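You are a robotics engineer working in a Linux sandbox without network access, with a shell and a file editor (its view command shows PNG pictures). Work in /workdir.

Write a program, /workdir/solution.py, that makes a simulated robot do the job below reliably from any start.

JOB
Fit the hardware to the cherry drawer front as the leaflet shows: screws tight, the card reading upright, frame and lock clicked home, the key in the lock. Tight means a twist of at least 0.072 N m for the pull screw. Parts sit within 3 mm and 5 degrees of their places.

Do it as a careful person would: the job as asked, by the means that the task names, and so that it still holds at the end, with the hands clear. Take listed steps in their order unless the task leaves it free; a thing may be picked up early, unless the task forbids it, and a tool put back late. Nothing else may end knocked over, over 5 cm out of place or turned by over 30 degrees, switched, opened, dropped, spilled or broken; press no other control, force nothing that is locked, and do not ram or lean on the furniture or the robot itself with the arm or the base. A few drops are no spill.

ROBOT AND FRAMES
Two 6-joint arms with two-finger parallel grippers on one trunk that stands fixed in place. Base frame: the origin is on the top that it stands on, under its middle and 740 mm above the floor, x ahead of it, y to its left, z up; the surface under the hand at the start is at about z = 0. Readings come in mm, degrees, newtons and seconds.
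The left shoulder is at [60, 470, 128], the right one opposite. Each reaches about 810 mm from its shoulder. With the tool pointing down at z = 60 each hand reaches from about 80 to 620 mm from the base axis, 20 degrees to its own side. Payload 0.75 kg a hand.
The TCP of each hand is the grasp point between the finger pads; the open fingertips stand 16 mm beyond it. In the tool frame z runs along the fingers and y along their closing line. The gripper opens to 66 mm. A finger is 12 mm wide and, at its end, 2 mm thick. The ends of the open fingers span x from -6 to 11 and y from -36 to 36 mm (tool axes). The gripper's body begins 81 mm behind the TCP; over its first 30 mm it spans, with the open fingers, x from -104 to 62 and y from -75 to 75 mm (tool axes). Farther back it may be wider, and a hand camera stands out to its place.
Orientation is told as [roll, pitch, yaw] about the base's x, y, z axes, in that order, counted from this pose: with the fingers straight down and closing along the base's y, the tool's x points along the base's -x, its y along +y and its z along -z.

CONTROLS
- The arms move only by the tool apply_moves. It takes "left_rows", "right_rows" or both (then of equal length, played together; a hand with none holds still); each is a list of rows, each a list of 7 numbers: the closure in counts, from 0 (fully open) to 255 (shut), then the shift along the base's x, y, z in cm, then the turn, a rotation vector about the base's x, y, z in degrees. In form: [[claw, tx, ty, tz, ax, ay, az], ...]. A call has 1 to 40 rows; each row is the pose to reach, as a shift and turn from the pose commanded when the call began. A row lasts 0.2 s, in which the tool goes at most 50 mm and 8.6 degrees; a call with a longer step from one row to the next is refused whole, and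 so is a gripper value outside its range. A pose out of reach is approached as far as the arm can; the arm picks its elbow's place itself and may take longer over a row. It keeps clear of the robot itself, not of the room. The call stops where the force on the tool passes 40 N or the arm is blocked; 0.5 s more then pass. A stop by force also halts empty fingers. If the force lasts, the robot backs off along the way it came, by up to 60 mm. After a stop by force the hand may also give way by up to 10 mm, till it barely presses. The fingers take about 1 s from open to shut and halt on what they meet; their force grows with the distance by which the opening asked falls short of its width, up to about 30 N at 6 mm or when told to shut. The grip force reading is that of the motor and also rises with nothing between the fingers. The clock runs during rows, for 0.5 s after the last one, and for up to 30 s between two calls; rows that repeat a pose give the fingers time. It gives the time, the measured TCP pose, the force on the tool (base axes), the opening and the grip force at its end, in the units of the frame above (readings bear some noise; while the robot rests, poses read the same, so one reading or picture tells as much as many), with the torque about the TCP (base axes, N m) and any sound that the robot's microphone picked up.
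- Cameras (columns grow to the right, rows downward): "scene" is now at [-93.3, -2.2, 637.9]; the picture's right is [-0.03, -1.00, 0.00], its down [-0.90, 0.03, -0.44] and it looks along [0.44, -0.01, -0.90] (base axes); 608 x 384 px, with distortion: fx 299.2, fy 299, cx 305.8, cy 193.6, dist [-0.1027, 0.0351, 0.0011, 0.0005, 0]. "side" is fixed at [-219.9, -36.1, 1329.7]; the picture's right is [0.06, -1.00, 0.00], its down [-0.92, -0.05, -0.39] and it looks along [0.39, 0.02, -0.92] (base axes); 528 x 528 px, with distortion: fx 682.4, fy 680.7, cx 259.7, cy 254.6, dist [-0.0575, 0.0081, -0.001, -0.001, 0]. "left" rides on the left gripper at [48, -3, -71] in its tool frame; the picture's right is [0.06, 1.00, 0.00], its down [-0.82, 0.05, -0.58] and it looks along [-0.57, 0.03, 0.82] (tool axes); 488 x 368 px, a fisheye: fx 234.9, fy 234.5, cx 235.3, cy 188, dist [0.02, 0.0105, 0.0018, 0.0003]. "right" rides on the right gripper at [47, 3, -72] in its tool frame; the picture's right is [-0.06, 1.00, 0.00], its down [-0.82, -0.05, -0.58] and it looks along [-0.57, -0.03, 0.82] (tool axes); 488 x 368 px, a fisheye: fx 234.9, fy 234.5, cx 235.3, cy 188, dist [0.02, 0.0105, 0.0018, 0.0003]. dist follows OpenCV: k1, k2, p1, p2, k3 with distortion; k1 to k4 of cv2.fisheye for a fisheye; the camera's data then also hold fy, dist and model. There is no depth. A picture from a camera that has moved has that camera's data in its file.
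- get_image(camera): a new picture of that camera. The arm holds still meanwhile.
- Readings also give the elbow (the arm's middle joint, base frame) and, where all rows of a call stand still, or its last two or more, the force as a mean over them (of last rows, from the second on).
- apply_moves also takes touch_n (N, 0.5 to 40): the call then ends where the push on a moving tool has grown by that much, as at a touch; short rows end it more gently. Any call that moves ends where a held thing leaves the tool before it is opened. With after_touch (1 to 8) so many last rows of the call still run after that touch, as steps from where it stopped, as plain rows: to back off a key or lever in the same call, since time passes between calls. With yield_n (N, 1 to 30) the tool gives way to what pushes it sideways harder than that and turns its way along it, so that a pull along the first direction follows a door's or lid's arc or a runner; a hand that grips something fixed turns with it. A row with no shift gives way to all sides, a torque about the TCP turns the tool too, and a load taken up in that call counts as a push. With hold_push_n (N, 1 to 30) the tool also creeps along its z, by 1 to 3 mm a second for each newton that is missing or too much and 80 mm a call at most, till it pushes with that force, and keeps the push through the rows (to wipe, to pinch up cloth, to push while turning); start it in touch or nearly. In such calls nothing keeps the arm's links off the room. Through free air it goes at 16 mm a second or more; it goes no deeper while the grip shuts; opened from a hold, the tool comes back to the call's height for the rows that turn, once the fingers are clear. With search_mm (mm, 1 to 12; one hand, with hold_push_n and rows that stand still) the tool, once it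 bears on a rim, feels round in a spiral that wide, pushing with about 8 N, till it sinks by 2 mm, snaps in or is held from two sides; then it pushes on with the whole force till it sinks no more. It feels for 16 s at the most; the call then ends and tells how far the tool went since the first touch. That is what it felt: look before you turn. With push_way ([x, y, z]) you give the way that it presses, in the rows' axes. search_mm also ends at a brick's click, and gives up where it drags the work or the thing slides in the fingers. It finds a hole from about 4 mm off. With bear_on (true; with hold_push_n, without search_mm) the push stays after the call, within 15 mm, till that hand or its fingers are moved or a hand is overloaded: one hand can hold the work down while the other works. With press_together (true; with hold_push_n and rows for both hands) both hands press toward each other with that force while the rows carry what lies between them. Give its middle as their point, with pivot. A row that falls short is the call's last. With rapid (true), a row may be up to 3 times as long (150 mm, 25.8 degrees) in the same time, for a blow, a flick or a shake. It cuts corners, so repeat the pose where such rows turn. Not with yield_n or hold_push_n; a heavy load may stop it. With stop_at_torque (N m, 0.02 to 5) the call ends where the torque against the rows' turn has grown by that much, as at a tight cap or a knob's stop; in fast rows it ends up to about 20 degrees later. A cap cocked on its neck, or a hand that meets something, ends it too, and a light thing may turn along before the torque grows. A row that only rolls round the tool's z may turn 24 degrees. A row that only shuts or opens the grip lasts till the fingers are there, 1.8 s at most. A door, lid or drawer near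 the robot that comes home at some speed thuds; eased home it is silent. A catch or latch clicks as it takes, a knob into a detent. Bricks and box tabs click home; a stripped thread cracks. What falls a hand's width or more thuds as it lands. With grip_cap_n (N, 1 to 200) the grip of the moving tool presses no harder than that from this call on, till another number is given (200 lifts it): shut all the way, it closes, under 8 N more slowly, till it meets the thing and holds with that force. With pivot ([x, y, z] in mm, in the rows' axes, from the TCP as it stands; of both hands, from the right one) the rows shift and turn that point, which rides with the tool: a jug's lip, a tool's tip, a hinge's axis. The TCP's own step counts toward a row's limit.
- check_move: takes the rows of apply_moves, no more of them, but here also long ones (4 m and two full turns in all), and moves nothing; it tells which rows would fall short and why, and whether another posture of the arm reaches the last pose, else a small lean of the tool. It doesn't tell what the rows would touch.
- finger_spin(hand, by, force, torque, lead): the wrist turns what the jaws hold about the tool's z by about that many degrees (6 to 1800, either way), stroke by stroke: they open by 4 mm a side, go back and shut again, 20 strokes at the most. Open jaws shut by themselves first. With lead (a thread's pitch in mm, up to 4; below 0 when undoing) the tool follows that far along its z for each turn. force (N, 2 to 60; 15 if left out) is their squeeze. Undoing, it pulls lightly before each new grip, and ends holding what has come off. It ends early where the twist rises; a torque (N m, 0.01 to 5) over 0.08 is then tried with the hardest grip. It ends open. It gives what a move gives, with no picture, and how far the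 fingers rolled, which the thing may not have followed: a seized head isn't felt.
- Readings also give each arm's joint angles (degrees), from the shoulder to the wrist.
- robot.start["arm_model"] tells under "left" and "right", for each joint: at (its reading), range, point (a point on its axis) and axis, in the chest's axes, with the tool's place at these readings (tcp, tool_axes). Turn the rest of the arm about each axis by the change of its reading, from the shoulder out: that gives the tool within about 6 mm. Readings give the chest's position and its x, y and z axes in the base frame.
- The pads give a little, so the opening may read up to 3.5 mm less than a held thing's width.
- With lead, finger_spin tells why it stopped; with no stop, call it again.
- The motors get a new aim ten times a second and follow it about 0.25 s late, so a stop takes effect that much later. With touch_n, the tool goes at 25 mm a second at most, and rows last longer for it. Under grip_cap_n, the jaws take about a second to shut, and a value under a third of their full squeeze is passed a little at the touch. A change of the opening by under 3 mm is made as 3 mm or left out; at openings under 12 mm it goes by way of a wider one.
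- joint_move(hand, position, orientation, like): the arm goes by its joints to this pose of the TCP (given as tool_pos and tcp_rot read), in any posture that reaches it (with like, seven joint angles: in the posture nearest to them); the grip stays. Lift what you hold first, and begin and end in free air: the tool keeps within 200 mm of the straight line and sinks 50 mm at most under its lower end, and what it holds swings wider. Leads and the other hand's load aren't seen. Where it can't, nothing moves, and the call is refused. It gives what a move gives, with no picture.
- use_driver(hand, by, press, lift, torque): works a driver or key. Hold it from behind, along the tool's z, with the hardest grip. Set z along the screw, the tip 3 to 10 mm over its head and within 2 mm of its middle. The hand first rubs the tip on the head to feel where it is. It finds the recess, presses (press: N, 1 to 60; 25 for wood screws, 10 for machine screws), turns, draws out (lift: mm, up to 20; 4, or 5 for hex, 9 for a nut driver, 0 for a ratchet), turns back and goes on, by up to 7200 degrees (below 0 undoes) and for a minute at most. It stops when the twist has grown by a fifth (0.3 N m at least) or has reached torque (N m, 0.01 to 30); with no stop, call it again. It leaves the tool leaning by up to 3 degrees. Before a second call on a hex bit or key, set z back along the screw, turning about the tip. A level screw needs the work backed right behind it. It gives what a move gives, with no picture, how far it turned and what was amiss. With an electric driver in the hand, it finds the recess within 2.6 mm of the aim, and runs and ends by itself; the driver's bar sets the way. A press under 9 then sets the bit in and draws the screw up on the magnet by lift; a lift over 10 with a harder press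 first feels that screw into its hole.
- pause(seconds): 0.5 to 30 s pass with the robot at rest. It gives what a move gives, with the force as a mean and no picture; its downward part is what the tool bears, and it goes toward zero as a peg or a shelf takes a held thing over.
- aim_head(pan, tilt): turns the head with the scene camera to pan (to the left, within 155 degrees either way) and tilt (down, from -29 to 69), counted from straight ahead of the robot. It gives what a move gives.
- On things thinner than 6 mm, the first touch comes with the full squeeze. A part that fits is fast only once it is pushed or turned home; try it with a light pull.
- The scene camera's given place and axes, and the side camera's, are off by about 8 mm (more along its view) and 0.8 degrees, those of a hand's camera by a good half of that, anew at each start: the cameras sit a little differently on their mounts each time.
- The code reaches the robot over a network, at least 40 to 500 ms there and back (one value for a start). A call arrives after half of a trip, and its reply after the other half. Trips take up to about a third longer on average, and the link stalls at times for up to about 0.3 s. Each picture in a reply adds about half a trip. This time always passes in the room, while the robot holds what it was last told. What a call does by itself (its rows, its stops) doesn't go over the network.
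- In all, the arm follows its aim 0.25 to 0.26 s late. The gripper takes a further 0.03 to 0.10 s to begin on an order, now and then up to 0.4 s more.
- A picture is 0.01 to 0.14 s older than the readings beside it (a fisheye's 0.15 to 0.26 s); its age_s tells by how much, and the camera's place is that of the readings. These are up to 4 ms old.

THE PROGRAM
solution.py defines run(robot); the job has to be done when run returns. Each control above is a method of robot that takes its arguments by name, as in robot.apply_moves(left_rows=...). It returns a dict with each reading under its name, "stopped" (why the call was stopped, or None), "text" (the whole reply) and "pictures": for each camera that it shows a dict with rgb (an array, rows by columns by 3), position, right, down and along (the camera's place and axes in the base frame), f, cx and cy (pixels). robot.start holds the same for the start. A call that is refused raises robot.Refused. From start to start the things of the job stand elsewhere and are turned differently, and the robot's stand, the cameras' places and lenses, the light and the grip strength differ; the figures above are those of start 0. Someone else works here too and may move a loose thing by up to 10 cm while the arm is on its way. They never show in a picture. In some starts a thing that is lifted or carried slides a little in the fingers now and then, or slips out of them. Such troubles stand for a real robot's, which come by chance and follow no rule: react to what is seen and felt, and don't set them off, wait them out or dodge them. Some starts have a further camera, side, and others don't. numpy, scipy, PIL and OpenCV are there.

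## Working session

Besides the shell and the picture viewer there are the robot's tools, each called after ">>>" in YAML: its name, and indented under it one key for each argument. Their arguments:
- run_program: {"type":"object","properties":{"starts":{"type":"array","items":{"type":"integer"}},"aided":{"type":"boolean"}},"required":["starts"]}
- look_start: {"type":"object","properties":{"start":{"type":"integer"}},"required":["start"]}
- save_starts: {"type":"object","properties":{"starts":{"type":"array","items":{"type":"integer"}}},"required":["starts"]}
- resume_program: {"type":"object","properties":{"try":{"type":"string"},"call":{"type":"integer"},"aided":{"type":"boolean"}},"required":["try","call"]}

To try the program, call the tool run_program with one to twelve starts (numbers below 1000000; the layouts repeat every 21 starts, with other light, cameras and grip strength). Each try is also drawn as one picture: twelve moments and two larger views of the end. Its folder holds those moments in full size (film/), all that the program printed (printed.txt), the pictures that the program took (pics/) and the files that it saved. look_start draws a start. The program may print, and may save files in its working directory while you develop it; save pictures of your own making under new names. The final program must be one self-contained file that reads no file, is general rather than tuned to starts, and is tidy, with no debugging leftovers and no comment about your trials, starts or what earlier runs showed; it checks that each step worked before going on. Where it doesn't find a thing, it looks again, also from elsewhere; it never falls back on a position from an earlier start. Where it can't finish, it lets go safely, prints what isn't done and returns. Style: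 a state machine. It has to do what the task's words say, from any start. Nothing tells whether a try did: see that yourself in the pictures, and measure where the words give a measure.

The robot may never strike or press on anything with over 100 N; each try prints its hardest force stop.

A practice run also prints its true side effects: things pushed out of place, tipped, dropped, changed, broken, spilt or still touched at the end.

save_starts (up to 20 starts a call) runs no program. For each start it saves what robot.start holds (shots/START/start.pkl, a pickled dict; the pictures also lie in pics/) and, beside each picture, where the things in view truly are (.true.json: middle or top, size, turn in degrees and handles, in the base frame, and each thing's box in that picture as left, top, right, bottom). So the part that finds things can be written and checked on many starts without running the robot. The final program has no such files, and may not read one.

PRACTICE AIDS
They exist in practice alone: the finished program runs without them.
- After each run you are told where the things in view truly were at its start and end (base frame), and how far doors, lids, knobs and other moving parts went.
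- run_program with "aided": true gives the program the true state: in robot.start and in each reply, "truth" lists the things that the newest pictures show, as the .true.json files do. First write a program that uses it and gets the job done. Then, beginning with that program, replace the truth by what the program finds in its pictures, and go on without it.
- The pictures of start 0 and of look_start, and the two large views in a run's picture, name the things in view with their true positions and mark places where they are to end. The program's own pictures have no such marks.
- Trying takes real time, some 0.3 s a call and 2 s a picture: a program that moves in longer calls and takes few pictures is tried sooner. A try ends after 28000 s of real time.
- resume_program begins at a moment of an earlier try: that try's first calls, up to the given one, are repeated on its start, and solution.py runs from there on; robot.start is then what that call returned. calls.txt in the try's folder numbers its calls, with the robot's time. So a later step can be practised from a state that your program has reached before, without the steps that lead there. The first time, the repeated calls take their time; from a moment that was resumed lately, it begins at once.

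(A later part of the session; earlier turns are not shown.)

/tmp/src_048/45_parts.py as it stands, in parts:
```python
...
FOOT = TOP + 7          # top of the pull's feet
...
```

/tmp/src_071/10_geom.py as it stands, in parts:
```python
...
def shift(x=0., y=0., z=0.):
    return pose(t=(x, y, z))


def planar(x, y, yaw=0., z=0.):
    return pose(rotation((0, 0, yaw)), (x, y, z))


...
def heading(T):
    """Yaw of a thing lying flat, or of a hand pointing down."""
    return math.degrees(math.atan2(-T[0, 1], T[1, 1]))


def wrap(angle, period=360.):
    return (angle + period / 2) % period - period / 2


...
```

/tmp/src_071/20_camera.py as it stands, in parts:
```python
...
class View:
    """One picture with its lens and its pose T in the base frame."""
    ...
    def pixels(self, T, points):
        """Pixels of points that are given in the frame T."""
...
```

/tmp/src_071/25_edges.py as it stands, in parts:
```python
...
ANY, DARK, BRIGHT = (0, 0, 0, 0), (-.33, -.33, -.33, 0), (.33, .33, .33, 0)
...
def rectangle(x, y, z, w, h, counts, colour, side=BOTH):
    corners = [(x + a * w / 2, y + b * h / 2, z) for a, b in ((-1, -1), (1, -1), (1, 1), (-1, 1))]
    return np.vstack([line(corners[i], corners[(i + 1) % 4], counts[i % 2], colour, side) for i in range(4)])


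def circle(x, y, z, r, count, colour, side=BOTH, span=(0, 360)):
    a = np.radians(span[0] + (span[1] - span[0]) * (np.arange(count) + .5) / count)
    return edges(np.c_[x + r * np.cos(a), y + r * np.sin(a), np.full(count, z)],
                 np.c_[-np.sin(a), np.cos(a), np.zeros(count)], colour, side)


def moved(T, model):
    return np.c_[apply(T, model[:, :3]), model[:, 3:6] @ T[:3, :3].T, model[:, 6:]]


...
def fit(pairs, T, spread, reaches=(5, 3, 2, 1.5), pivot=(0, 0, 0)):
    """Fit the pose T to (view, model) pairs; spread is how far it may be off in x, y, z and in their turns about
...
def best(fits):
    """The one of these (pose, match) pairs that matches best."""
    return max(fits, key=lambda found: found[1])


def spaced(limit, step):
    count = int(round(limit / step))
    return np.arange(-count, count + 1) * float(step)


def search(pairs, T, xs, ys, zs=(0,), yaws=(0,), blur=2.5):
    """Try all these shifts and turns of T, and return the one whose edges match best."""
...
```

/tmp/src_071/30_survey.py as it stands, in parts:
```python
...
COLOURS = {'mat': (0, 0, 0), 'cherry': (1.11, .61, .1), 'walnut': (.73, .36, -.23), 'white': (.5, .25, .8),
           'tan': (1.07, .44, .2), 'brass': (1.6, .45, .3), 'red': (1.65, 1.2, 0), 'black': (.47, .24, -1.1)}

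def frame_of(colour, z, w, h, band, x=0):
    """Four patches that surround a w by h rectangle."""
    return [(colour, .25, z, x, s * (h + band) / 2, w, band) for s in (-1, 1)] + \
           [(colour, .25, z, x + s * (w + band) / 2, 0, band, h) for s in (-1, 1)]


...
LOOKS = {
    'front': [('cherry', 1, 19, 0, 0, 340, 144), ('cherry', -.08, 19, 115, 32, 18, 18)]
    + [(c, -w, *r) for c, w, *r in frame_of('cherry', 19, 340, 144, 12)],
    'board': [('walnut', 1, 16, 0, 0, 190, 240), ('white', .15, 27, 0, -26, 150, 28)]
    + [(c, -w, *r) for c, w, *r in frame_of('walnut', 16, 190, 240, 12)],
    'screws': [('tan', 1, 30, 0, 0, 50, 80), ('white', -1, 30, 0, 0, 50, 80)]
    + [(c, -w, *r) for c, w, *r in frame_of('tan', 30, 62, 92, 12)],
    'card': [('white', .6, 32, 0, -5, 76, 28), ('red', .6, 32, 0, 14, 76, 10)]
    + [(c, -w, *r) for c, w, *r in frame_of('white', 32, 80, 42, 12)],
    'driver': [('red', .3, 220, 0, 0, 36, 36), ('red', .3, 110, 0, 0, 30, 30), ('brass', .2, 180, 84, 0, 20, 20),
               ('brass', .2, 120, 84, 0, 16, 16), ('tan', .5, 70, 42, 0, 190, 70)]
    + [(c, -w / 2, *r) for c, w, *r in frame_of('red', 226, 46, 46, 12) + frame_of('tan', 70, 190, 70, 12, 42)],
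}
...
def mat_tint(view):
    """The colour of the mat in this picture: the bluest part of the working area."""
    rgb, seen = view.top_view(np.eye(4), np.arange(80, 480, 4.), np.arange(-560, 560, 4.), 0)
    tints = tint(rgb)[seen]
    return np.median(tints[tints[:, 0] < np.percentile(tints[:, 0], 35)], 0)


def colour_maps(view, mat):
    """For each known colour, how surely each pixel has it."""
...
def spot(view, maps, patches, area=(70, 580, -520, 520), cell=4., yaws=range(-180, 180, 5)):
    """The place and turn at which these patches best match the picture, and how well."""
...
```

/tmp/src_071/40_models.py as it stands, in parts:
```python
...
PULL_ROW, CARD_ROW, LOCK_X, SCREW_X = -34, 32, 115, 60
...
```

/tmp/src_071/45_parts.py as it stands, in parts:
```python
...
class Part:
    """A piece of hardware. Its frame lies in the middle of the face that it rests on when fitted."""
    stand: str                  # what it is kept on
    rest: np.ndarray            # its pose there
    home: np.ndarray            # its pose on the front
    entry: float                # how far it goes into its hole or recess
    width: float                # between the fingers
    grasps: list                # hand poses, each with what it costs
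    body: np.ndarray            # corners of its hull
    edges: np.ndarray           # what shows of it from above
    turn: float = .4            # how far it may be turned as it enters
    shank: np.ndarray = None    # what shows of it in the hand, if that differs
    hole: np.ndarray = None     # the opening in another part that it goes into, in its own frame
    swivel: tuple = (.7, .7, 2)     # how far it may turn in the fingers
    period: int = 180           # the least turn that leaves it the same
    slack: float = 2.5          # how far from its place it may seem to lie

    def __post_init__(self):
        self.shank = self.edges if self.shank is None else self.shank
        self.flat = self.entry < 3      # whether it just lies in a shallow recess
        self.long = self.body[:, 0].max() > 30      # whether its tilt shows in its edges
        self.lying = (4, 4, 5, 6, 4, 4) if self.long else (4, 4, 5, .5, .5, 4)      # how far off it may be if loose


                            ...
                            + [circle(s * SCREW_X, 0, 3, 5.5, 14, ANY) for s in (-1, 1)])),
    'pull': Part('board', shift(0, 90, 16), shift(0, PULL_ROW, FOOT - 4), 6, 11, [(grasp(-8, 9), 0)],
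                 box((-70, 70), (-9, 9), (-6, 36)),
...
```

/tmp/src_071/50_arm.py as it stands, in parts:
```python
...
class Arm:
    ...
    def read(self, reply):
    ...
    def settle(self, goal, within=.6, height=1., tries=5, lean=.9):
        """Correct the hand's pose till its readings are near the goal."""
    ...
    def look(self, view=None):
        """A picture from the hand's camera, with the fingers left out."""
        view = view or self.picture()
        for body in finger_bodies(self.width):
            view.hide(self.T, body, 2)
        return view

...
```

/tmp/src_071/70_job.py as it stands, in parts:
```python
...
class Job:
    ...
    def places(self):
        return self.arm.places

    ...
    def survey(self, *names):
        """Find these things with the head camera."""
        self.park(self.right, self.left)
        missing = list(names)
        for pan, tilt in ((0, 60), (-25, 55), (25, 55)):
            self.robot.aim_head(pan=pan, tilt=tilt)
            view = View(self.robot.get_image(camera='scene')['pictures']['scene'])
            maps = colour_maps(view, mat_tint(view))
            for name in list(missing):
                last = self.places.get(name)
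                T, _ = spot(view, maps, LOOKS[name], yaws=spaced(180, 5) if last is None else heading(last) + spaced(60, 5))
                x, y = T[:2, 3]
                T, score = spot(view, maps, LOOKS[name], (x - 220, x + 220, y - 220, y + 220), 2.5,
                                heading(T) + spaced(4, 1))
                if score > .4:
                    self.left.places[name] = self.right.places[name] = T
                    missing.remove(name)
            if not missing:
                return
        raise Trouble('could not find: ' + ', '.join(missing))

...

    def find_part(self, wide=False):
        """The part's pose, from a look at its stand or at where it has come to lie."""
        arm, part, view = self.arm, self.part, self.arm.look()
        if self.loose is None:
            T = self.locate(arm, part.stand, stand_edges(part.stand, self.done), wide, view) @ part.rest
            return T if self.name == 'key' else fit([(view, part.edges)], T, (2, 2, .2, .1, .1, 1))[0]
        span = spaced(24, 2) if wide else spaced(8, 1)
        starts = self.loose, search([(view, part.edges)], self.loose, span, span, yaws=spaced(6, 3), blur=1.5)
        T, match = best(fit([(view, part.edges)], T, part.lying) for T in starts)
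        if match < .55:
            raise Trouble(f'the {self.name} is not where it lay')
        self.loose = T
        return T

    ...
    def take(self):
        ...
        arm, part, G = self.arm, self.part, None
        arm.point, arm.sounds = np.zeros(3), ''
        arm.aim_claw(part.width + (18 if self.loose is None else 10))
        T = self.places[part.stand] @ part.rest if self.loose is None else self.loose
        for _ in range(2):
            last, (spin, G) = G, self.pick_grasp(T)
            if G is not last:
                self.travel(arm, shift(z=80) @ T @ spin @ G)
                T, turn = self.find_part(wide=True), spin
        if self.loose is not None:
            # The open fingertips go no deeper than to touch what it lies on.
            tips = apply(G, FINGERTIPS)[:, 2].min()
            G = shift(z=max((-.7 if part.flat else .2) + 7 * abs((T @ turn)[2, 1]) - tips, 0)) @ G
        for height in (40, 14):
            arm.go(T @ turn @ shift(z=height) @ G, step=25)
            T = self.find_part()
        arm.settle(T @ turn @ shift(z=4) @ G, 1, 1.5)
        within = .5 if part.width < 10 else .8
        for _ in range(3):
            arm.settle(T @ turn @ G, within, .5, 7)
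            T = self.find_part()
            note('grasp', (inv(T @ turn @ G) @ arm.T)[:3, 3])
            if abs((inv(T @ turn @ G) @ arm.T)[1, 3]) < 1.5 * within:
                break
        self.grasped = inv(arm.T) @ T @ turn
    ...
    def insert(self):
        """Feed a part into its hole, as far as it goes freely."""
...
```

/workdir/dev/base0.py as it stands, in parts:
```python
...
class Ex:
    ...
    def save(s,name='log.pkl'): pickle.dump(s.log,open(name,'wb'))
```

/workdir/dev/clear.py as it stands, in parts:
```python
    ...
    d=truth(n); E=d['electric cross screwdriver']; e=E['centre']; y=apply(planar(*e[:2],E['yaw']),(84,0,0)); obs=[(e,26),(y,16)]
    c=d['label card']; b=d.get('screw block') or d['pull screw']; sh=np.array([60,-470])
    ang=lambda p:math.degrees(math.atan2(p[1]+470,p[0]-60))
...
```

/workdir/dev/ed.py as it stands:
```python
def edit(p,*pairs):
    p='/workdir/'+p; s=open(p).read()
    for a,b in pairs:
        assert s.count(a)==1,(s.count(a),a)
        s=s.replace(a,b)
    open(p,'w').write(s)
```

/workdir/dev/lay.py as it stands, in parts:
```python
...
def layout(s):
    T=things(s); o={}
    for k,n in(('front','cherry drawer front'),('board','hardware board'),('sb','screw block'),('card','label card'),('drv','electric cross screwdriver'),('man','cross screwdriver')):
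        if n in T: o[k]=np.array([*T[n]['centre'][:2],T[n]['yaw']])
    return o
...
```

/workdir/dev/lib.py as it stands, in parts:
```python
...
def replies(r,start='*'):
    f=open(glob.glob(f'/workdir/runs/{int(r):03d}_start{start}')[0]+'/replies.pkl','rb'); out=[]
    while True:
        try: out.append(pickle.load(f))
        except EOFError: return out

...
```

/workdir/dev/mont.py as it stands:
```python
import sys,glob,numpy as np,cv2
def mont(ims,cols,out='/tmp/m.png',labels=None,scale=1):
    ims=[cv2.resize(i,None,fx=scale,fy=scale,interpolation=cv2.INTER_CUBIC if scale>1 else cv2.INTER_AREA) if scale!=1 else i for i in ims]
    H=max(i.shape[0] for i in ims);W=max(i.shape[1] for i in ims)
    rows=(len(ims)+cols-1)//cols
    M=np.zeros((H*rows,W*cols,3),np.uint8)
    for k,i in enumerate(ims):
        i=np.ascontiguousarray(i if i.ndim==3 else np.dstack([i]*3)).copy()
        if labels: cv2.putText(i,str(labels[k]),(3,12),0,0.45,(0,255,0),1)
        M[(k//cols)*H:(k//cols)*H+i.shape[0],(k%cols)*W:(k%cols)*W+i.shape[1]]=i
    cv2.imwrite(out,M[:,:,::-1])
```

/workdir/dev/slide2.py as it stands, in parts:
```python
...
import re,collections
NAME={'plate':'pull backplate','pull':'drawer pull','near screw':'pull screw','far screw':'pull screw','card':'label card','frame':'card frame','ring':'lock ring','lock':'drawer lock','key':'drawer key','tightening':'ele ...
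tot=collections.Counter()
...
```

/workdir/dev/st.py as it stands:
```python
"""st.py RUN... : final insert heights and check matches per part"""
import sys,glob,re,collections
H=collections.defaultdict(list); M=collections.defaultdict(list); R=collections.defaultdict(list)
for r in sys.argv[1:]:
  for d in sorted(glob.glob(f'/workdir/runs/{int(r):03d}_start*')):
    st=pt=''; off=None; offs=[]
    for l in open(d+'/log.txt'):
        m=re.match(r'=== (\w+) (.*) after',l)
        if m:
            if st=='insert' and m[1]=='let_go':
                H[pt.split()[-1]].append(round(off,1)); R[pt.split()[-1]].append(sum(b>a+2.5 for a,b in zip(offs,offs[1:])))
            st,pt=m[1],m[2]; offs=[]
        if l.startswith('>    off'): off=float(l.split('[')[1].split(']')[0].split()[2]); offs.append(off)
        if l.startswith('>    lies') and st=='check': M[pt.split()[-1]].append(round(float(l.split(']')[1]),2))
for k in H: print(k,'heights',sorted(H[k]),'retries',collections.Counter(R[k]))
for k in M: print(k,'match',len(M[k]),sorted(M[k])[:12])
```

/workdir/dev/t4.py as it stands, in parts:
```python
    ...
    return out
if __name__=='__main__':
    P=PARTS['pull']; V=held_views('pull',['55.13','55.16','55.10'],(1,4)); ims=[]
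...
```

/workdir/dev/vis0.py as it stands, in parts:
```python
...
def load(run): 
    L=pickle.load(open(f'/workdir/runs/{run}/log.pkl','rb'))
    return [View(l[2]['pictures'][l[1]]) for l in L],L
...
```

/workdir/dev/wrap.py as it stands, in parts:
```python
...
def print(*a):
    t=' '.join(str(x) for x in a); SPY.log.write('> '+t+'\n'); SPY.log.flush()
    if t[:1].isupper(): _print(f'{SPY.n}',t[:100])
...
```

View /tmp/m.png

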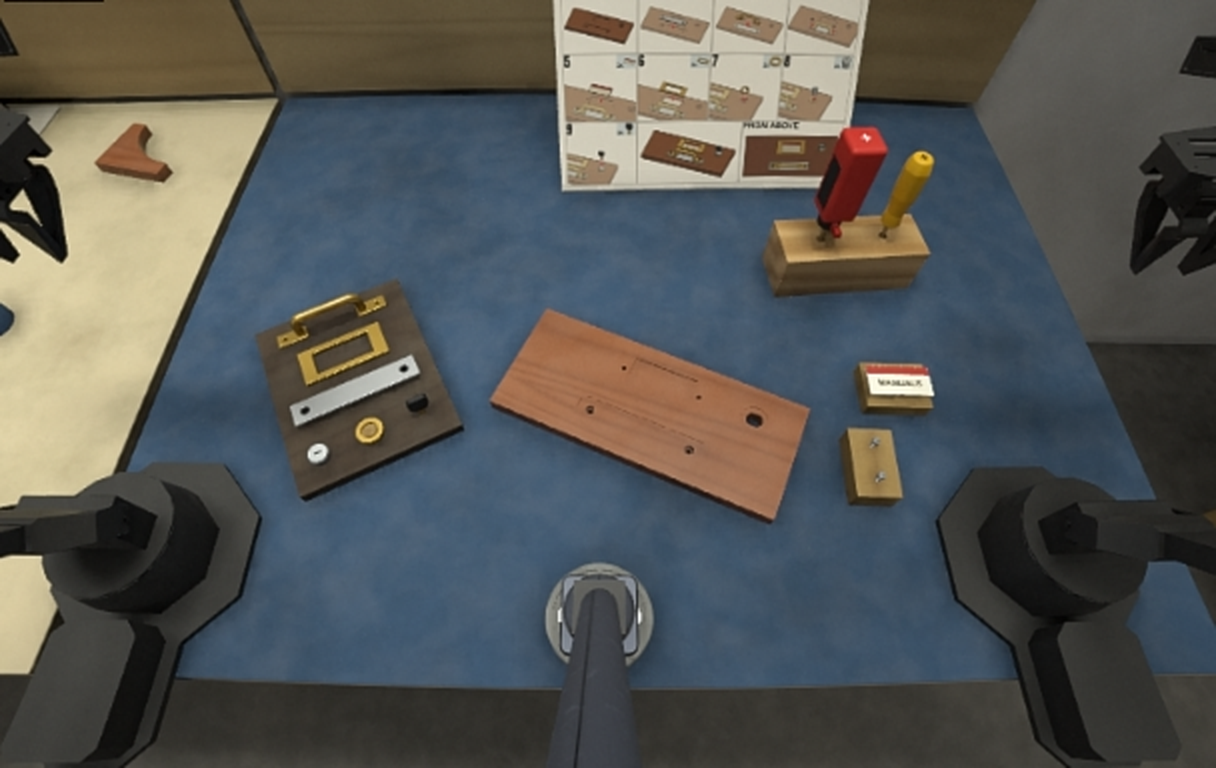

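```bash
cd /workdir; sed -n 1,60p dev/lib.py; cat runs/071_start71/pics/015_scene.json | head -c 700; ls runs/071_start71/pics | grep scene; cat src/20_camera.py | sed -n 1,66p
```

```text
import sys,pickle,time,glob,os; sys.path.insert(0,'/workdir/dev')
from mont import mont
exec(''.join(open(f).read() for f in sorted(glob.glob('/workdir/src/*.py'))))
np.set_printoptions(precision=2,suppress=True,linewidth=170)
def note(*a): pass
def nudged(T,x): return T@pose(rotation(x[3:6]),x[:3])
def rundir(r): r=(str(r)+'.*').split('.'); return sorted(glob.glob(f'/workdir/runs/{int(r[0]):03d}_start{r[1]}'))[0]
def loadfit(r,n):
    who,ps,T,spread,T2,m=pickle.load(open(f'{rundir(r)}/fit{n:03d}.pkl','rb')); pairs=[]
    for d,M in ps:
        v=View.__new__(View); v.__dict__.update(d)
        if isinstance(v.image,int): v.image=cv2.imread(f'{rundir(r)}/view{v.image}.png'); v.hidden=cv2.imdecode(v.hidden,0)
        v.image=with_yellowness(v.image.astype(np.float32))
        if M.shape[1]==10: M=np.c_[M[:,:6],M[:,9],M[:,6:9],0*M[:,0]]
        pairs.append((v,M.astype(float)))
    return pairs,T,spread,T2,m
def draw(v,T,M,sc=1.5,gamma=1,mask=True):
    im=(255*(v.image[...,:3]/255)**gamma).astype(np.uint8)
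    im=cv2.resize(im,None,fx=sc,fy=sc,interpolation=cv2.INTER_CUBIC)
    if mask:
        c,_=cv2.findContours(cv2.resize(v.hidden,None,fx=sc,fy=sc,interpolation=0),cv2.RETR_LIST,cv2.CHAIN_APPROX_NONE); cv2.drawContours(im,c,-1,(0,200,255),1)
    if M is not None:
        P,uv,n,ok=find_edges(v,T,M,1.5)
        if len(P):
            p=v.pixels(T,P); ok=ok&(abs(((p-uv)*n).sum(1))<.9)
            for q,o in zip((p+.5)*sc-.5,ok): cv2.circle(im,(int(round(q[0])),int(round(q[1]))),1,(0,255,0) if o else (255,0,255),-1)
    return im
def crop(im,c,w,h,sc):
    x,y=int(c[0]*sc),int(c[1]*sc); w=int(w*sc);h=int(h*sc)
    return np.pad(im,((h,h),(w,w),(0,0)))[y+h//2:y+h//2+h,x+w//2:x+w//2+w]
from scipy.optimize import least_squares
def dims(views,make,p0,sd=1.5,spread=(3,3,3,1,1,1),verbose=True,reaches=(4,3,2,1.5,1.5)):
    """views: [(view,T)], make(p,i)->edge model; joint fit of named dims and poses"""
    names=list(p0); p=np.array([p0[k] for k in names],float); n=len(p); x=np.r_[p,np.zeros(6*len(views))]
    D=lambda x:dict(zip(names,x[:n]))
    for reach in reaches:
        obs=[]
        for i,(v,T) in enumerate(views):
            M=make(D(x),i); Ti=nudged(T,x[n+6*i:n+6*i+6]); P,uv,nr,ok=find_edges(v,Ti,M,reach)
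            idx=np.array([np.argmin(norm(M[:,:3]-q,axis=1)) for q in P[ok]],int); obs.append((idx,uv[ok],nr[ok]))
        def res(x):
            r=[((v.pixels(nudged(T,x[n+6*i:n+6*i+6]),make(D(x),i)[idx,:3])-uv)*nr).sum(1) for i,((v,T),(idx,uv,nr)) in enumerate(zip(views,obs))]
            return np.r_[np.concatenate(r),.3*(x[:n]-p)/sd,.3*x[n:]/np.tile(spread,len(views))]
        s=least_squares(res,x,loss='cauchy',f_scale=.4); x=s.x
    e=np.sqrt(np.diag(inv(s.jac.T@s.jac)))*.3
    if verbose: print({k:'%.2f±%.2f'%(a,b) for k,a,b in zip(names,x,e)},'med',np.median(abs(s.fun)).round(2))
    return D(x),[nudged(T,x[n+6*i:n+6*i+6]) for i,(v,T) in enumerate(views)]

def replies(r,start='*'):
    f=open(glob.glob(f'/workdir/runs/{int(r):03d}_start{start}')[0]+'/replies.pkl','rb'); out=[]
    while True:
        try: out.append(pickle.load(f))
        except EOFError: return out

def fitlist(r):
    """[(fit number, caller, call number, state, part)]"""
    import re
    out=[]; n=0; st=pt=''
    for l in open(rundir(r)+'/log.txt'):
        m=re.match(r'(\d+) ',l)
{"position": [-88.2, 0.1, 642.4], "right": [0.0014, -1.0, 0.0], "down": [-0.8667, -0.0012, -0.4989], "along": [0.4989, 0.0007, -0.8667], "f": 302.5, "cx": 305.8, "cy": 193.6, "fy": 302.3, "dist": [-0.1027, 0.0351, 0.0011, 0.0005, 0], "model": "radial", "age_s": 0.043}000_scene.json
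000_scene.png
015_scene.json
015_scene.png
045_scene.json
045_scene.png
054_scene.json
054_scene.png
063_scene.json
063_scene.png
071_scene.json
071_scene.png
079_scene.json
079_scene.png
087_scene.json
087_scene.png
095_scene.json
095_scene.png


# ---------------------------------------------------------------- pictures and edge fitting

def with_yellowness(rgb):
    """The picture with a fourth channel that tells brass from wood and steel, in light and shade alike."""
    return np.dstack([rgb, 70 * np.log((rgb[..., 1] + 12) / (rgb[..., 2] + 12))])


class View:
    """One picture with its lens and its pose T in the base frame."""

    def __init__(self, picture):
        self.image = with_yellowness(np.asarray(picture['rgb'], np.float32))
        u, _, vt = np.linalg.svd(np.array([picture['right'], picture['down'], picture['along']]).T)
        self.T = pose(u @ vt, picture['position'])
        self.focal = np.array([picture['f'], picture.get('fy', picture['f'])])
        self.centre = np.array([picture['cx'], picture['cy']])
        self.dist = np.array(picture.get('dist', np.zeros(5)))
        self.fisheye = picture.get('model') == 'fisheye'
        self.hidden = np.zeros(self.image.shape[:2], np.uint8)
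        if self.fisheye:
            self.hidden[:] = 1
            cv2.circle(self.hidden, tuple(int(c) for c in self.centre), int(1.12 * self.focal[0]), 0, -1)
        self.hidden[:3] = self.hidden[-3:] = self.hidden[:, :3] = self.hidden[:, -3:] = 1

    def pixels(self, T, points):
        """Pixels of points that are given in the frame T."""
        P, k = apply(inv(self.T) @ T, points), self.dist
        if self.fisheye:
            r = np.hypot(P[..., 0], P[..., 1]) + 1e-9
            angle = np.minimum(np.arctan2(r, P[..., 2]), 1.7)
            a2 = angle * angle
            gain = angle * (1 + a2 * (k[0] + a2 * (k[1] + a2 * (k[2] + a2 * k[3])))) / r
            return P[..., :2] * gain[..., None] * self.focal + self.centre
        x, y = np.moveaxis(P[..., :2] / np.maximum(P[..., 2:], 1), -1, 0)
        r2 = x * x + y * y
        gain = 1 + r2 * (k[0] + r2 * (k[1] + r2 * k[4]))
        bent = [x * gain + 2 * k[2] * x * y + k[3] * (r2 + 2 * x * x),
                y * gain + 2 * k[3] * x * y + k[2] * (r2 + 2 * y * y)]
        return np.stack(bent, -1) * self.focal + self.centre

    def sample(self, uv, image=None, mode=cv2.INTER_CUBIC):
        """Values of the picture, or of an image of its size, at a table of pixels."""
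        uv = np.clip(uv, -9, 9999).astype(np.float32)
        return cv2.remap(self.image if image is None else image, uv[..., 0], uv[..., 1], mode)

    def sees(self, uv):
        height, width = self.hidden.shape
        index = np.clip(np.round(uv), 0, (width - 1, height - 1)).astype(int)
        return self.hidden[index[..., 1], index[..., 0]] == 0

    def hide(self, T, corners, margin=3):
        """Leave out of all fits what a convex body with these corners covers."""
        corners = np.asarray(corners, float)
        f = np.linspace(0, 1, 9)[:, None, None, None]
        uv = self.pixels(T, (corners[:, None] * f + corners[None] * (1 - f)).reshape(-1, 3))
        hull = cv2.convexHull(np.round(uv).astype(np.int32))
        cv2.fillPoly(self.hidden, [hull], 1)
        cv2.polylines(self.hidden, [hull], True, 1, 2 * margin)

    def top_view(self, T, xs, ys, z):
        """The picture laid onto a level grid of the frame T (rows: xs), and where it is seen."""
        X, Y = np.meshgrid(xs, ys, indexing='ij')
        uv = self.pixels(T, np.stack([X, Y, np.full(X.shape, float(z))], -1))
        return self.sample(uv, mode=cv2.INTER_LINEAR), self.sees(uv)
```

```bash
cd /workdir; cat > dev/sv.py <<'E'
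"""sv.py [names] : survey accuracy on the first parked head picture of every whole run"""
from lib import *
import json
from PIL import Image
from multiprocessing import Pool
TN={'front':'cherry drawer front','board':'hardware board','screws':'screw block','card':'label card','driver':'electric cross screwdriver'}
def cases():
    seen={}
    for d in sorted(glob.glob('/workdir/runs/0[5-9]*_start*')+glob.glob('/workdir/runs/1*_start*')):
        f=sorted(glob.glob(d+'/pics/*scene.png'))
        if len(f)<2 or not os.path.exists(d+'/state_0000.pkl'): continue
        s=int(d.split('start')[1]); seen[s]=(d,f[1])
    return seen
def truth(s):
    f=f'/tmp/truth{s%21}.pkl'
    if not os.path.exists(f):
        T={}
        for d in glob.glob('/workdir/runs/0[5-9]*_start*'):
            if int(d.split('start')[1])%21!=s%21 or not os.path.exists(d+'/state_0000.pkl'): continue
            for n,k,kw,o in replies(d.split('/')[-1][:3],d.split('start')[1])[:14]:
                for t in o.get('truth') or []:
                    if 'yaw' in t: T.setdefault(t['name'],t)
        pickle.dump(T,open(f,'wb'))
    return pickle.load(open(f,'rb'))
def view_of(f):
    return View(dict(json.load(open(f[:-3]+'json')),rgb=np.array(Image.open(f).convert('RGB'))))
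def one(a):
    s,(d,f)=a; v=view_of(f); maps=colour_maps(v,mat_tint(v)); tr=truth(s); out={}
    for name in sys.argv[1:] or LOOKS:
        t=tr.get(TN[name])
        if t is None: continue
        T,sc=spot(v,maps,LOOKS[name]); per=180 if name=='screws' else 360
        ys=[y for y in range(-180,180,5) if abs(wrap(y-t['yaw'],per))>25]
        _,other=spot(v,maps,LOOKS[name],yaws=ys)
        out[name]=(norm(T[:2,3]-t['centre'][:2]),wrap(heading(T)-t['yaw'],per),sc,sc-other)
    return s,out
if __name__=='__main__':
    C=cases()
    for s in C: truth(s)
    R=dict(Pool(2).map(one,C.items())); print(len(R))
    for name in sys.argv[1:] or LOOKS:
        L=[(s,*o[name]) for s,o in R.items() if name in o]; A=np.array(L)
        print(name,len(L),'worst pos',[(int(a[0]),round(a[1])) for a in A[np.argsort(-A[:,1])[:3]]],'yaw',[(int(a[0]),round(a[2])) for a in A[np.argsort(-abs(A[:,2]))[:3]]],
          'score',[(int(a[0]),float(round(a[3],2))) for a in A[np.argsort(A[:,3])[:4]]],'margin',[(int(a[0]),float(round(a[4],2))) for a in A[np.argsort(A[:,4])[:5]]],'med',np.median(A[:,3:],0))
E
cd dev; export OMP_NUM_THREADS=1; time python3 sv.py
```

```text
70
front 70 worst pos [(32, 46), (36, 29), (38, 21)] yaw [(36, -159), (32, 21), (24, -3)] score [(36, 0.39), (32, 0.41), (71, 0.56), (21, 0.56)] margin [(36, 0.0), (30, 0.0), (32, 0.0), (65, 0.0), (62, 0.0)] med [0.72 0.01]
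board 70 worst pos [(33, 50), (52, 23), (28, 22)] yaw [(71, 92), (33, 89), (26, -3)] score [(33, 0.37), (71, 0.42), (36, 0.42), (21, 0.42)] margin [(33, 0.0), (71, 0.0), (36, 0.0), (32, 0.01), (21, 0.02)] med [0.52 0.11]
screws 70 worst pos [(44, 34), (2, 32), (16, 28)] yaw [(14, -5), (65, -4), (52, -4)] score [(30, 0.79), (51, 0.8), (9, 0.81), (39, 0.82)] margin [(13, 0.13), (10, 0.13), (55, 0.14), (34, 0.14), (52, 0.14)] med [0.86 0.18]
card 70 worst pos [(32, 32), (38, 31), (36, 30)] yaw [(8, -4), (0, -3), (21, -3)] score [(62, 0.76), (52, 0.78), (17, 0.78), (38, 0.78)] margin [(51, 0.16), (31, 0.17), (52, 0.17), (30, 0.17), (49, 0.17)] med [0.86 0.28]
driver 70 worst pos [(32, 56), (36, 51), (38, 42)] yaw [(36, -13), (32, -9), (57, -8)] score [(35, 0.91), (14, 0.92), (56, 0.92), (62, 0.93)] margin [(36, 0.04), (32, 0.07), (21, 0.07), (15, 0.09), (68, 0.1)] med [1.01 0.18]
real	2m14.324s
user	4m17.415s
sys	0m1.077s
```

```bash
cd /workdir/dev; cat > /tmp/a.py <<'E'
import sys; sys.path.insert(0,'/workdir/dev')
from sv import *
C=cases(); ims=[]
PAL=np.array([(40,70,160),(220,110,70),(110,70,30),(255,255,255),(200,180,120),(255,230,0),(255,0,0),(0,0,0)],float)
for s in (32,36,33,71):
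    d,f=C[s]; v=view_of(f); m=mat_tint(v); maps=colour_maps(v,m); print(s,f[-30:],m)
    cl=sum(maps[k][...,None]*p for k,p in zip(COLOURS,PAL))
    ims.append(np.hstack([v.image[30:330,:,:3],cl[30:330]]))
Image.fromarray(np.vstack(ims).astype(np.uint8)).save('/tmp/m.png')
E
python3 /tmp/a.py
```

```text
32 061_start32/pics/014_scene.png [-0.5  -0.26  4.01]
36 061_start36/pics/014_scene.png [-0.43 -0.22  4.13]
33 061_start33/pics/015_scene.png [-0.34 -0.17  4.09]
71 071_start71/pics/015_scene.png [-0.44 -0.25  3.93]
```

View /tmp/m.png

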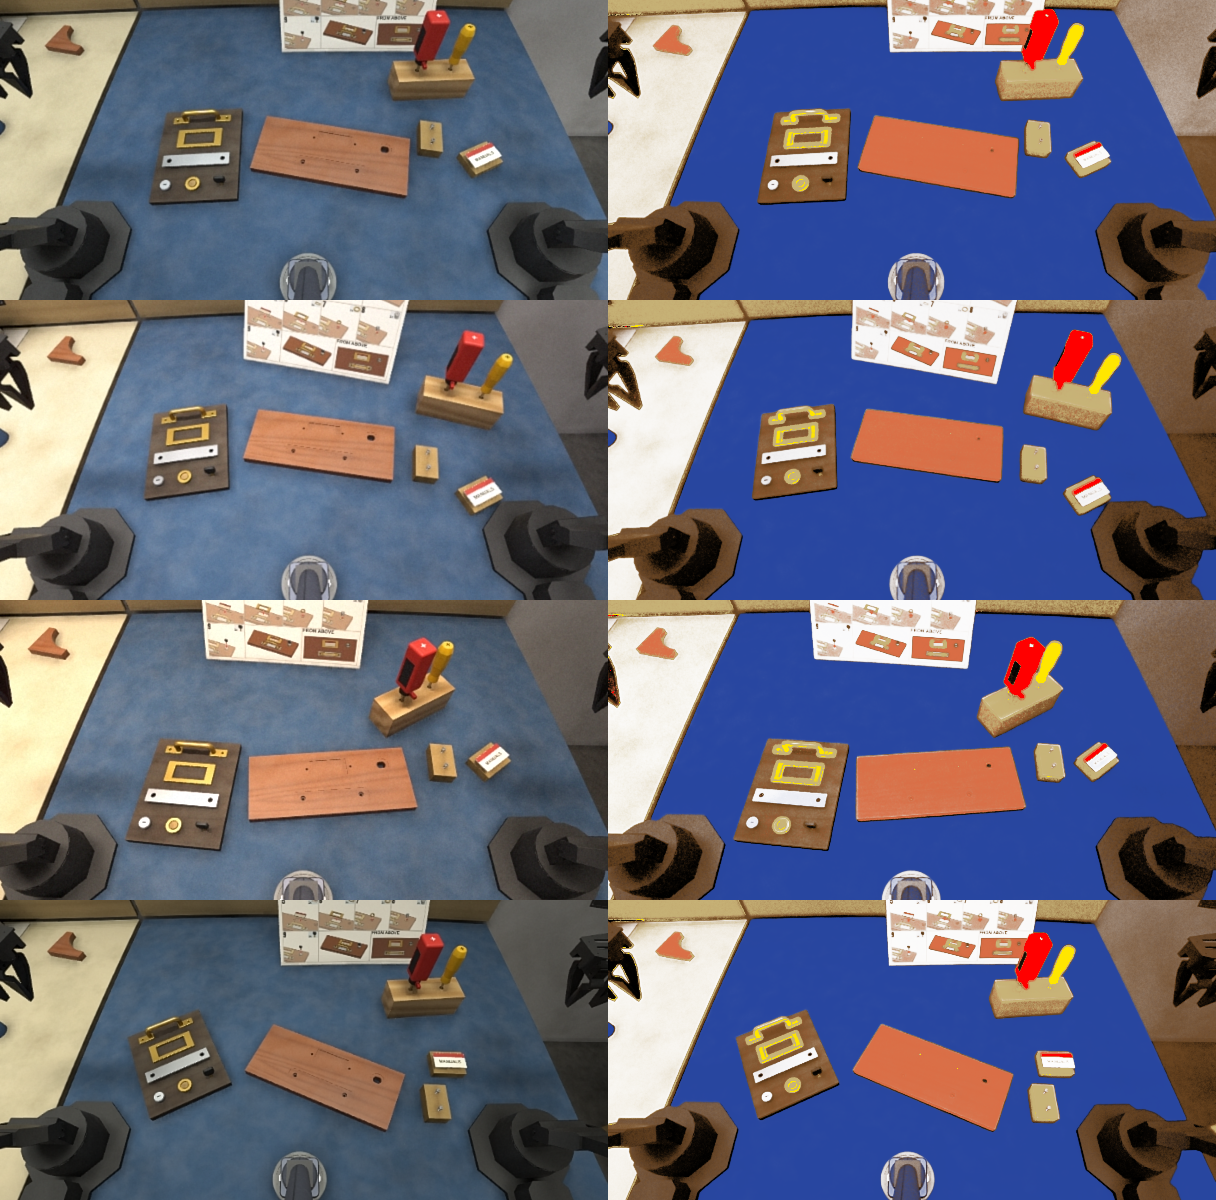

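```bash
cd /workdir/dev; cat > /tmp/a.py <<'E'
import sys; sys.path.insert(0,'/workdir/dev')
from sv import *
C=cases(); ims=[]
for s in (32,36,33,71):
    d,f=C[s]; v=view_of(f); print(s,open(f[:-3]+'json').read()[:200]); tr=truth(s)
    im=cv2.resize(v.image[...,:3].astype(np.uint8),None,fx=2,fy=2)
    for name,w,h,z in (('front',340,144,19),('board',190,240,16)):
        t=tr[TN[name]]; P=rectangle(0,0,z,w,h,(30,30),ANY)[:,:3]
        for q in v.pixels(planar(*t['centre'][:2],t['yaw']),P): cv2.circle(im,(int(2*q[0]+1),int(2*q[1]+1)),1,(0,255,0),-1)
    ims.append(im[220:600,200:900])
Image.fromarray(np.vstack([np.hstack(ims[:2]),np.hstack(ims[2:])])).save('/tmp/m.png')
E
python3 /tmp/a.py
```

```text
32 {"position": [-88.2, 0.1, 642.4], "right": [0.0016, -1.0, 0.0], "down": [-0.8665, -0.0014, -0.4992], "along": [0.4992, 0.0008, -0.8665], "f": 318.4, "cx": 305.8, "cy": 193.6, "fy": 318.2, "dist": [-0.
36 {"position": [-88.1, -0.1, 642.5], "right": [-0.0014, -1.0, 0.0], "down": [-0.8659, 0.0012, -0.5001], "along": [0.5001, -0.0007, -0.8659], "f": 308.2, "cx": 305.8, "cy": 193.6, "fy": 308.0, "dist": [-
33 {"position": [-88.1, -0.1, 642.6], "right": [-0.0016, -1.0, 0.0], "down": [-0.8654, 0.0014, -0.501], "along": [0.501, -0.0008, -0.8654], "f": 327.7, "cx": 305.8, "cy": 193.6, "fy": 327.6, "dist": [-0.
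71 {"position": [-88.2, 0.1, 642.4], "right": [0.0014, -1.0, 0.0], "down": [-0.8667, -0.0012, -0.4989], "along": [0.4989, 0.0007, -0.8667], "f": 302.5, "cx": 305.8, "cy": 193.6, "fy": 302.3, "dist": [-0.
```

View /tmp/m.png

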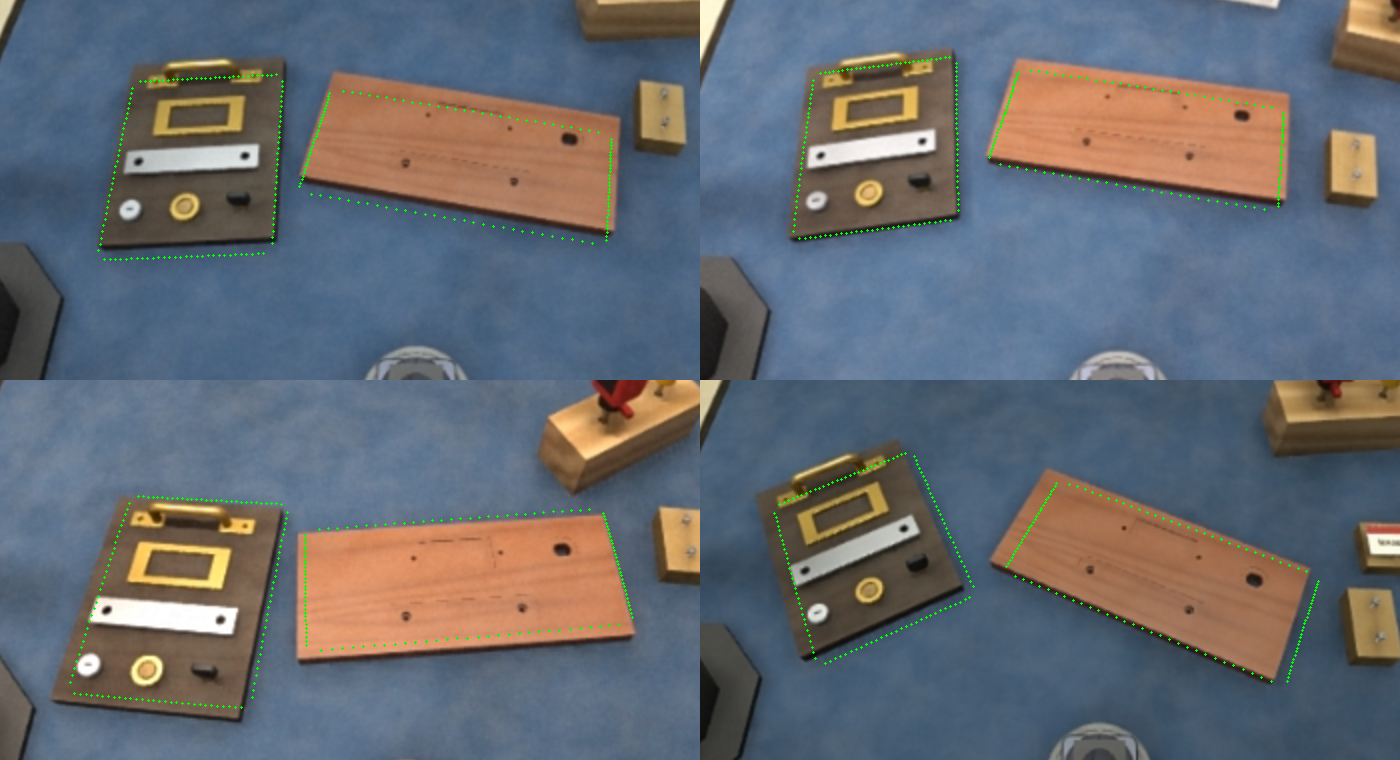

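```bash
cd /workdir; python3 - <<'E'
exec(open('dev/ed.py').read())
edit('src/30_survey.py',
("""    'front': [('cherry', 1, 19, 0, 0, 340, 144), ('cherry', -.08, 19, 115, 32, 18, 18)]
    + [(c, -w, *r) for c, w, *r in frame_of('cherry', 19, 340, 144, 12)],
    'board': [('walnut', 1, 16, 0, 0, 190, 240), ('white', .15, 27, 0, -26, 150, 28)]
    + [(c, -w, *r) for c, w, *r in frame_of('walnut', 16, 190, 240, 12)],
""","""    'front': [('cherry', 1, 19, 0, 0, 340, 144)] + frame_of('cherry', 19, 346, 150, 30),
    'board': [('walnut', 1, 16, 0, 0, 190, 240), ('white', .3, 27, 0, -26, 150, 28), ('brass', .5, 22, 0, 62, 120, 100)]
    + frame_of('walnut', 16, 196, 246, 30),
"""),
("""def frame_of(colour, z, w, h, band, x=0):
    \"\"\"Four patches that surround a w by h rectangle.\"\"\"
    return [(colour, .25, z, x, s * (h + band) / 2, w, band) for s in (-1, 1)] + \\
           [(colour, .25, z, x + s * (w + band) / 2, 0, band, h) for s in (-1, 1)]
""","""def frame_of(colour, z, w, h, band, x=0, weight=1):
    \"\"\"Four patches round a w by h rectangle that should not have this colour.\"\"\"
    return ([(colour, -weight / 4, z, x, s * (h + band) / 2, w, band) for s in (-1, 1)]
            + [(colour, -weight / 4, z, x + s * (w + band) / 2, 0, band, h) for s in (-1, 1)])
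"""),
("""('white', -1, 30, 0, 0, 50, 80)]
    + [(c, -w, *r) for c, w, *r in frame_of('tan', 30, 62, 92, 12)],""","""('white', -1, 30, 0, 0, 50, 80)] + frame_of('tan', 30, 62, 92, 12),"""),
("""('red', .6, 32, 0, 14, 76, 10)]
    + [(c, -w, *r) for c, w, *r in frame_of('white', 32, 80, 42, 12)],""","""('red', .6, 32, 0, 14, 76, 10)] + frame_of('white', 32, 80, 42, 12),"""),
("""    + [(c, -w / 2, *r) for c, w, *r in frame_of('red', 226, 46, 46, 12) + frame_of('tan', 70, 190, 70, 12, 42)],""",
"""    + frame_of('red', 226, 46, 46, 12, 0, .5) + frame_of('tan', 70, 190, 70, 12, 42, .5),"""))
E
sed -i "s/per=180 if name=='screws' else 360/per=180 if name in('screws','front') else 360/" dev/sv.py
cd dev; export OMP_NUM_THREADS=1; time python3 sv.py front board
```

```text
70
front 70 worst pos [(2, 21), (38, 21), (7, 20)] yaw [(3, -3), (16, -3), (28, 3)] score [(36, 0.81), (32, 0.85), (33, 0.87), (49, 0.88)] margin [(36, 0.31), (32, 0.34), (28, 0.35), (31, 0.36), (37, 0.36)] med [0.91 0.38]
board 70 worst pos [(71, 27), (39, 24), (52, 23)] yaw [(1, -3), (14, 3), (26, -3)] score [(63, 0.76), (42, 0.77), (30, 0.77), (43, 0.77)] margin [(63, 0.22), (42, 0.22), (49, 0.23), (56, 0.23), (36, 0.23)] med [0.81 0.26]
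real	0m48.086s
user	1m31.464s
sys	0m0.778s
```

```bash
cd /workdir; python3 dev/st.py 067 063 | grep -E "pull|screw h"; (cd dev; python3 slide2.py 071); for s in 62 63 67 69 72 66; do echo == $s; python3 dev/lg.py 071 start=$s part="(lift|carry|insert) pull" held=1 | grep -o "> held.*" | cut -c1-70 | awk 'NR%3==1' | head -6; done
```

```text
pull heights [-1.0, -0.7, -0.5, -0.4, -0.1, 0.0, 0.0, -0.0, 0.0, 0.0, 0.1, 0.1, 0.2, 0.2, 0.3, 0.4, 0.5, 0.6, 0.7, 1.3, 1.5, 2.8] retries Counter({0: 15, 1: 5, 3: 1, 5: 1})
screw heights [1.3, 1.7, 1.7, 1.8, 1.8, 1.9, 2.0, 2.0, 2.1, 2.2, 2.4, 2.7, 2.7, 2.7, 2.7, 2.8, 2.9, 2.9, 3.1, 3.1, 3.1, 3.2, 3.2, 3.2, 3.3, 3.4, 3.4, 3.4, 3.6, 3.7, 3.7, 3.7, 3.8, 4.0, 4.1, 4.2, 4.3, 4.9, 4.9, 5.1, 5.8, 9.2, 9.4] retries Counter({0: 23, 1: 17, 2: 2, 3: 1})
pull match 22 [0.82, 0.86, 0.91, 0.91, 0.92, 0.92, 0.92, 0.93, 0.94, 0.94, 0.95, 0.95]
Counter({'carries': 57})
== 62
> held [-0.2 -0.2 0.0] [-0.3 -0.3 0.0] 0.9
> held [-0.1 0.1 -0.6] [0.3 0.5 0.3] 0.8
> held [-0.3 0.1 -0.5] [0.5 0.9 0.4 ] 0.8
> held [-0.2 0.2 -0.5] [0.6 1.0 0.4] 0.8
> held [-0.2 0.2 0.2] [0.5 0.2 0.4] 0.8
== 63
> held [ 0.0 -0.1 -0.0] [-0.0 -0.1 0.3] 0.9
> held [ 0.0 -0.2 -0.3] [-0.3 0.6 0.2] 0.9
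> held [ 0.1 -0.2 0.0] [-0.4 0.4 0.2 ] 0.9
== 67
> held [ 0.1 -0.1 0.3] [-0.1 0.4 0.0] 0.9
> held [ 0.1 0.2 -0.5] [0.3 0.8 0.3 ] 0.9
> held [0.1 0.0 0.0] [-0.2 0.7 0.2] 0.9
== 69
> held [-0.1 0.1 0.0] [ 0.1 -0.3 0.3 ] 0.9
> held [ 0.0 0.1 -0.2] [0.3 0.0 0.2] 0.9
> held [-0.0 0.1 -0.2] [-0.0 0.1 0.2] 0.9
== 72
> held [ 0.4 -0.3 -0.0] [-0.4 -0.3 0.1] 0.8
> held [ 0.5 -0.2 -0.2] [-0.4 0.1 0.1] 0.8
> held [ 0.4 -0.2 -0.6] [-0.5 0.4 0.1] 0.8
> held [ 0.2 0.0 -0.4] [-0.1 1.1 0.3] 0.9
== 66
> held [ 0.0 -0.4 0.1] [ 1.7 0.0 -1.1 ] 0.6
> held [ 0.1 -0.8 0.6] [ 0.6 0.3 -1.4] 0.5
> held [ 0.4 0.0 -1.9] [ 0.2 -1.2 -1.3] 0.5
> held [ 0.5 0.1 -2.1] [ 0.5 -1.1 -1.3] 0.5
> held [-0.1 0.9 -1.0] [ 2.0 -0.3 1.3] 0.6
> held [0.4 0.6 0.1 ] [ 1.5 -0.9 1.1] 0.5
```

```bash
cd /workdir; python3 - <<'E'
exec(open('dev/ed.py').read())
edit('src/45_parts.py',("shift(0, PULL_ROW, FOOT - 4), 6, 11, [","shift(0, PULL_ROW, FOOT - 4), 6, 9.5, ["),
("    width: float                # between the fingers","    width: float                # between the fingertips"))
edit('src/70_job.py',
("""                last = self.places.get(name)
                T, _ = spot(view, maps, LOOKS[name], yaws=spaced(180, 5) if last is None else heading(last) + spaced(60, 5))
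""","""                if name in self.places:
                    yaws = heading(self.places[name]) + spaced(60, 5)
                else:
                    yaws = spaced(85, 5) - 45 if name == 'front' else spaced(180, 5)
                T, _ = spot(view, maps, LOOKS[name], yaws=yaws)
"""),
("""    def find_part(self, wide=False):
        \"\"\"The part's pose, from a look at its stand or at where it has come to lie.\"\"\"
        arm, part, view = self.arm, self.part, self.arm.look()
""","""    def find_part(self, spin, wide=False):
        \"\"\"The part's pose, from a look at its stand or at where it has come to lie.\"\"\"
        arm, part, view = self.arm, self.part, self.arm.look()
        pairs = [(view, moved(spin, part.edges))]
"""),
("fit([(view, part.edges)], T, (2, 2, .2, .1, .1, 1))[0]","fit(pairs, T, (2, 2, .2, .1, .1, 1))[0]"),
("search([(view, part.edges)], self.loose, span, span, yaws=spaced(6, 3), blur=1.5)","search(pairs, self.loose, span, span, yaws=spaced(6, 3), blur=1.5)"),
("best(fit([(view, part.edges)], T, part.lying) for T in starts)","best(fit(pairs, T, part.lying) for T in starts)"),
("T, turn = self.find_part(wide=True), spin","T, turn = self.find_part(spin, wide=True), spin"),
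("""            T = self.find_part()
        arm.settle(T @ turn @ shift(z=4)""","""            T = self.find_part(turn)
        arm.settle(T @ turn @ shift(z=4)"""),
("            T = self.find_part()\n","            T = self.find_part(turn)\n"))
E
python3 build.py "stop=fetch_driver"
```

```text
(no output)
```

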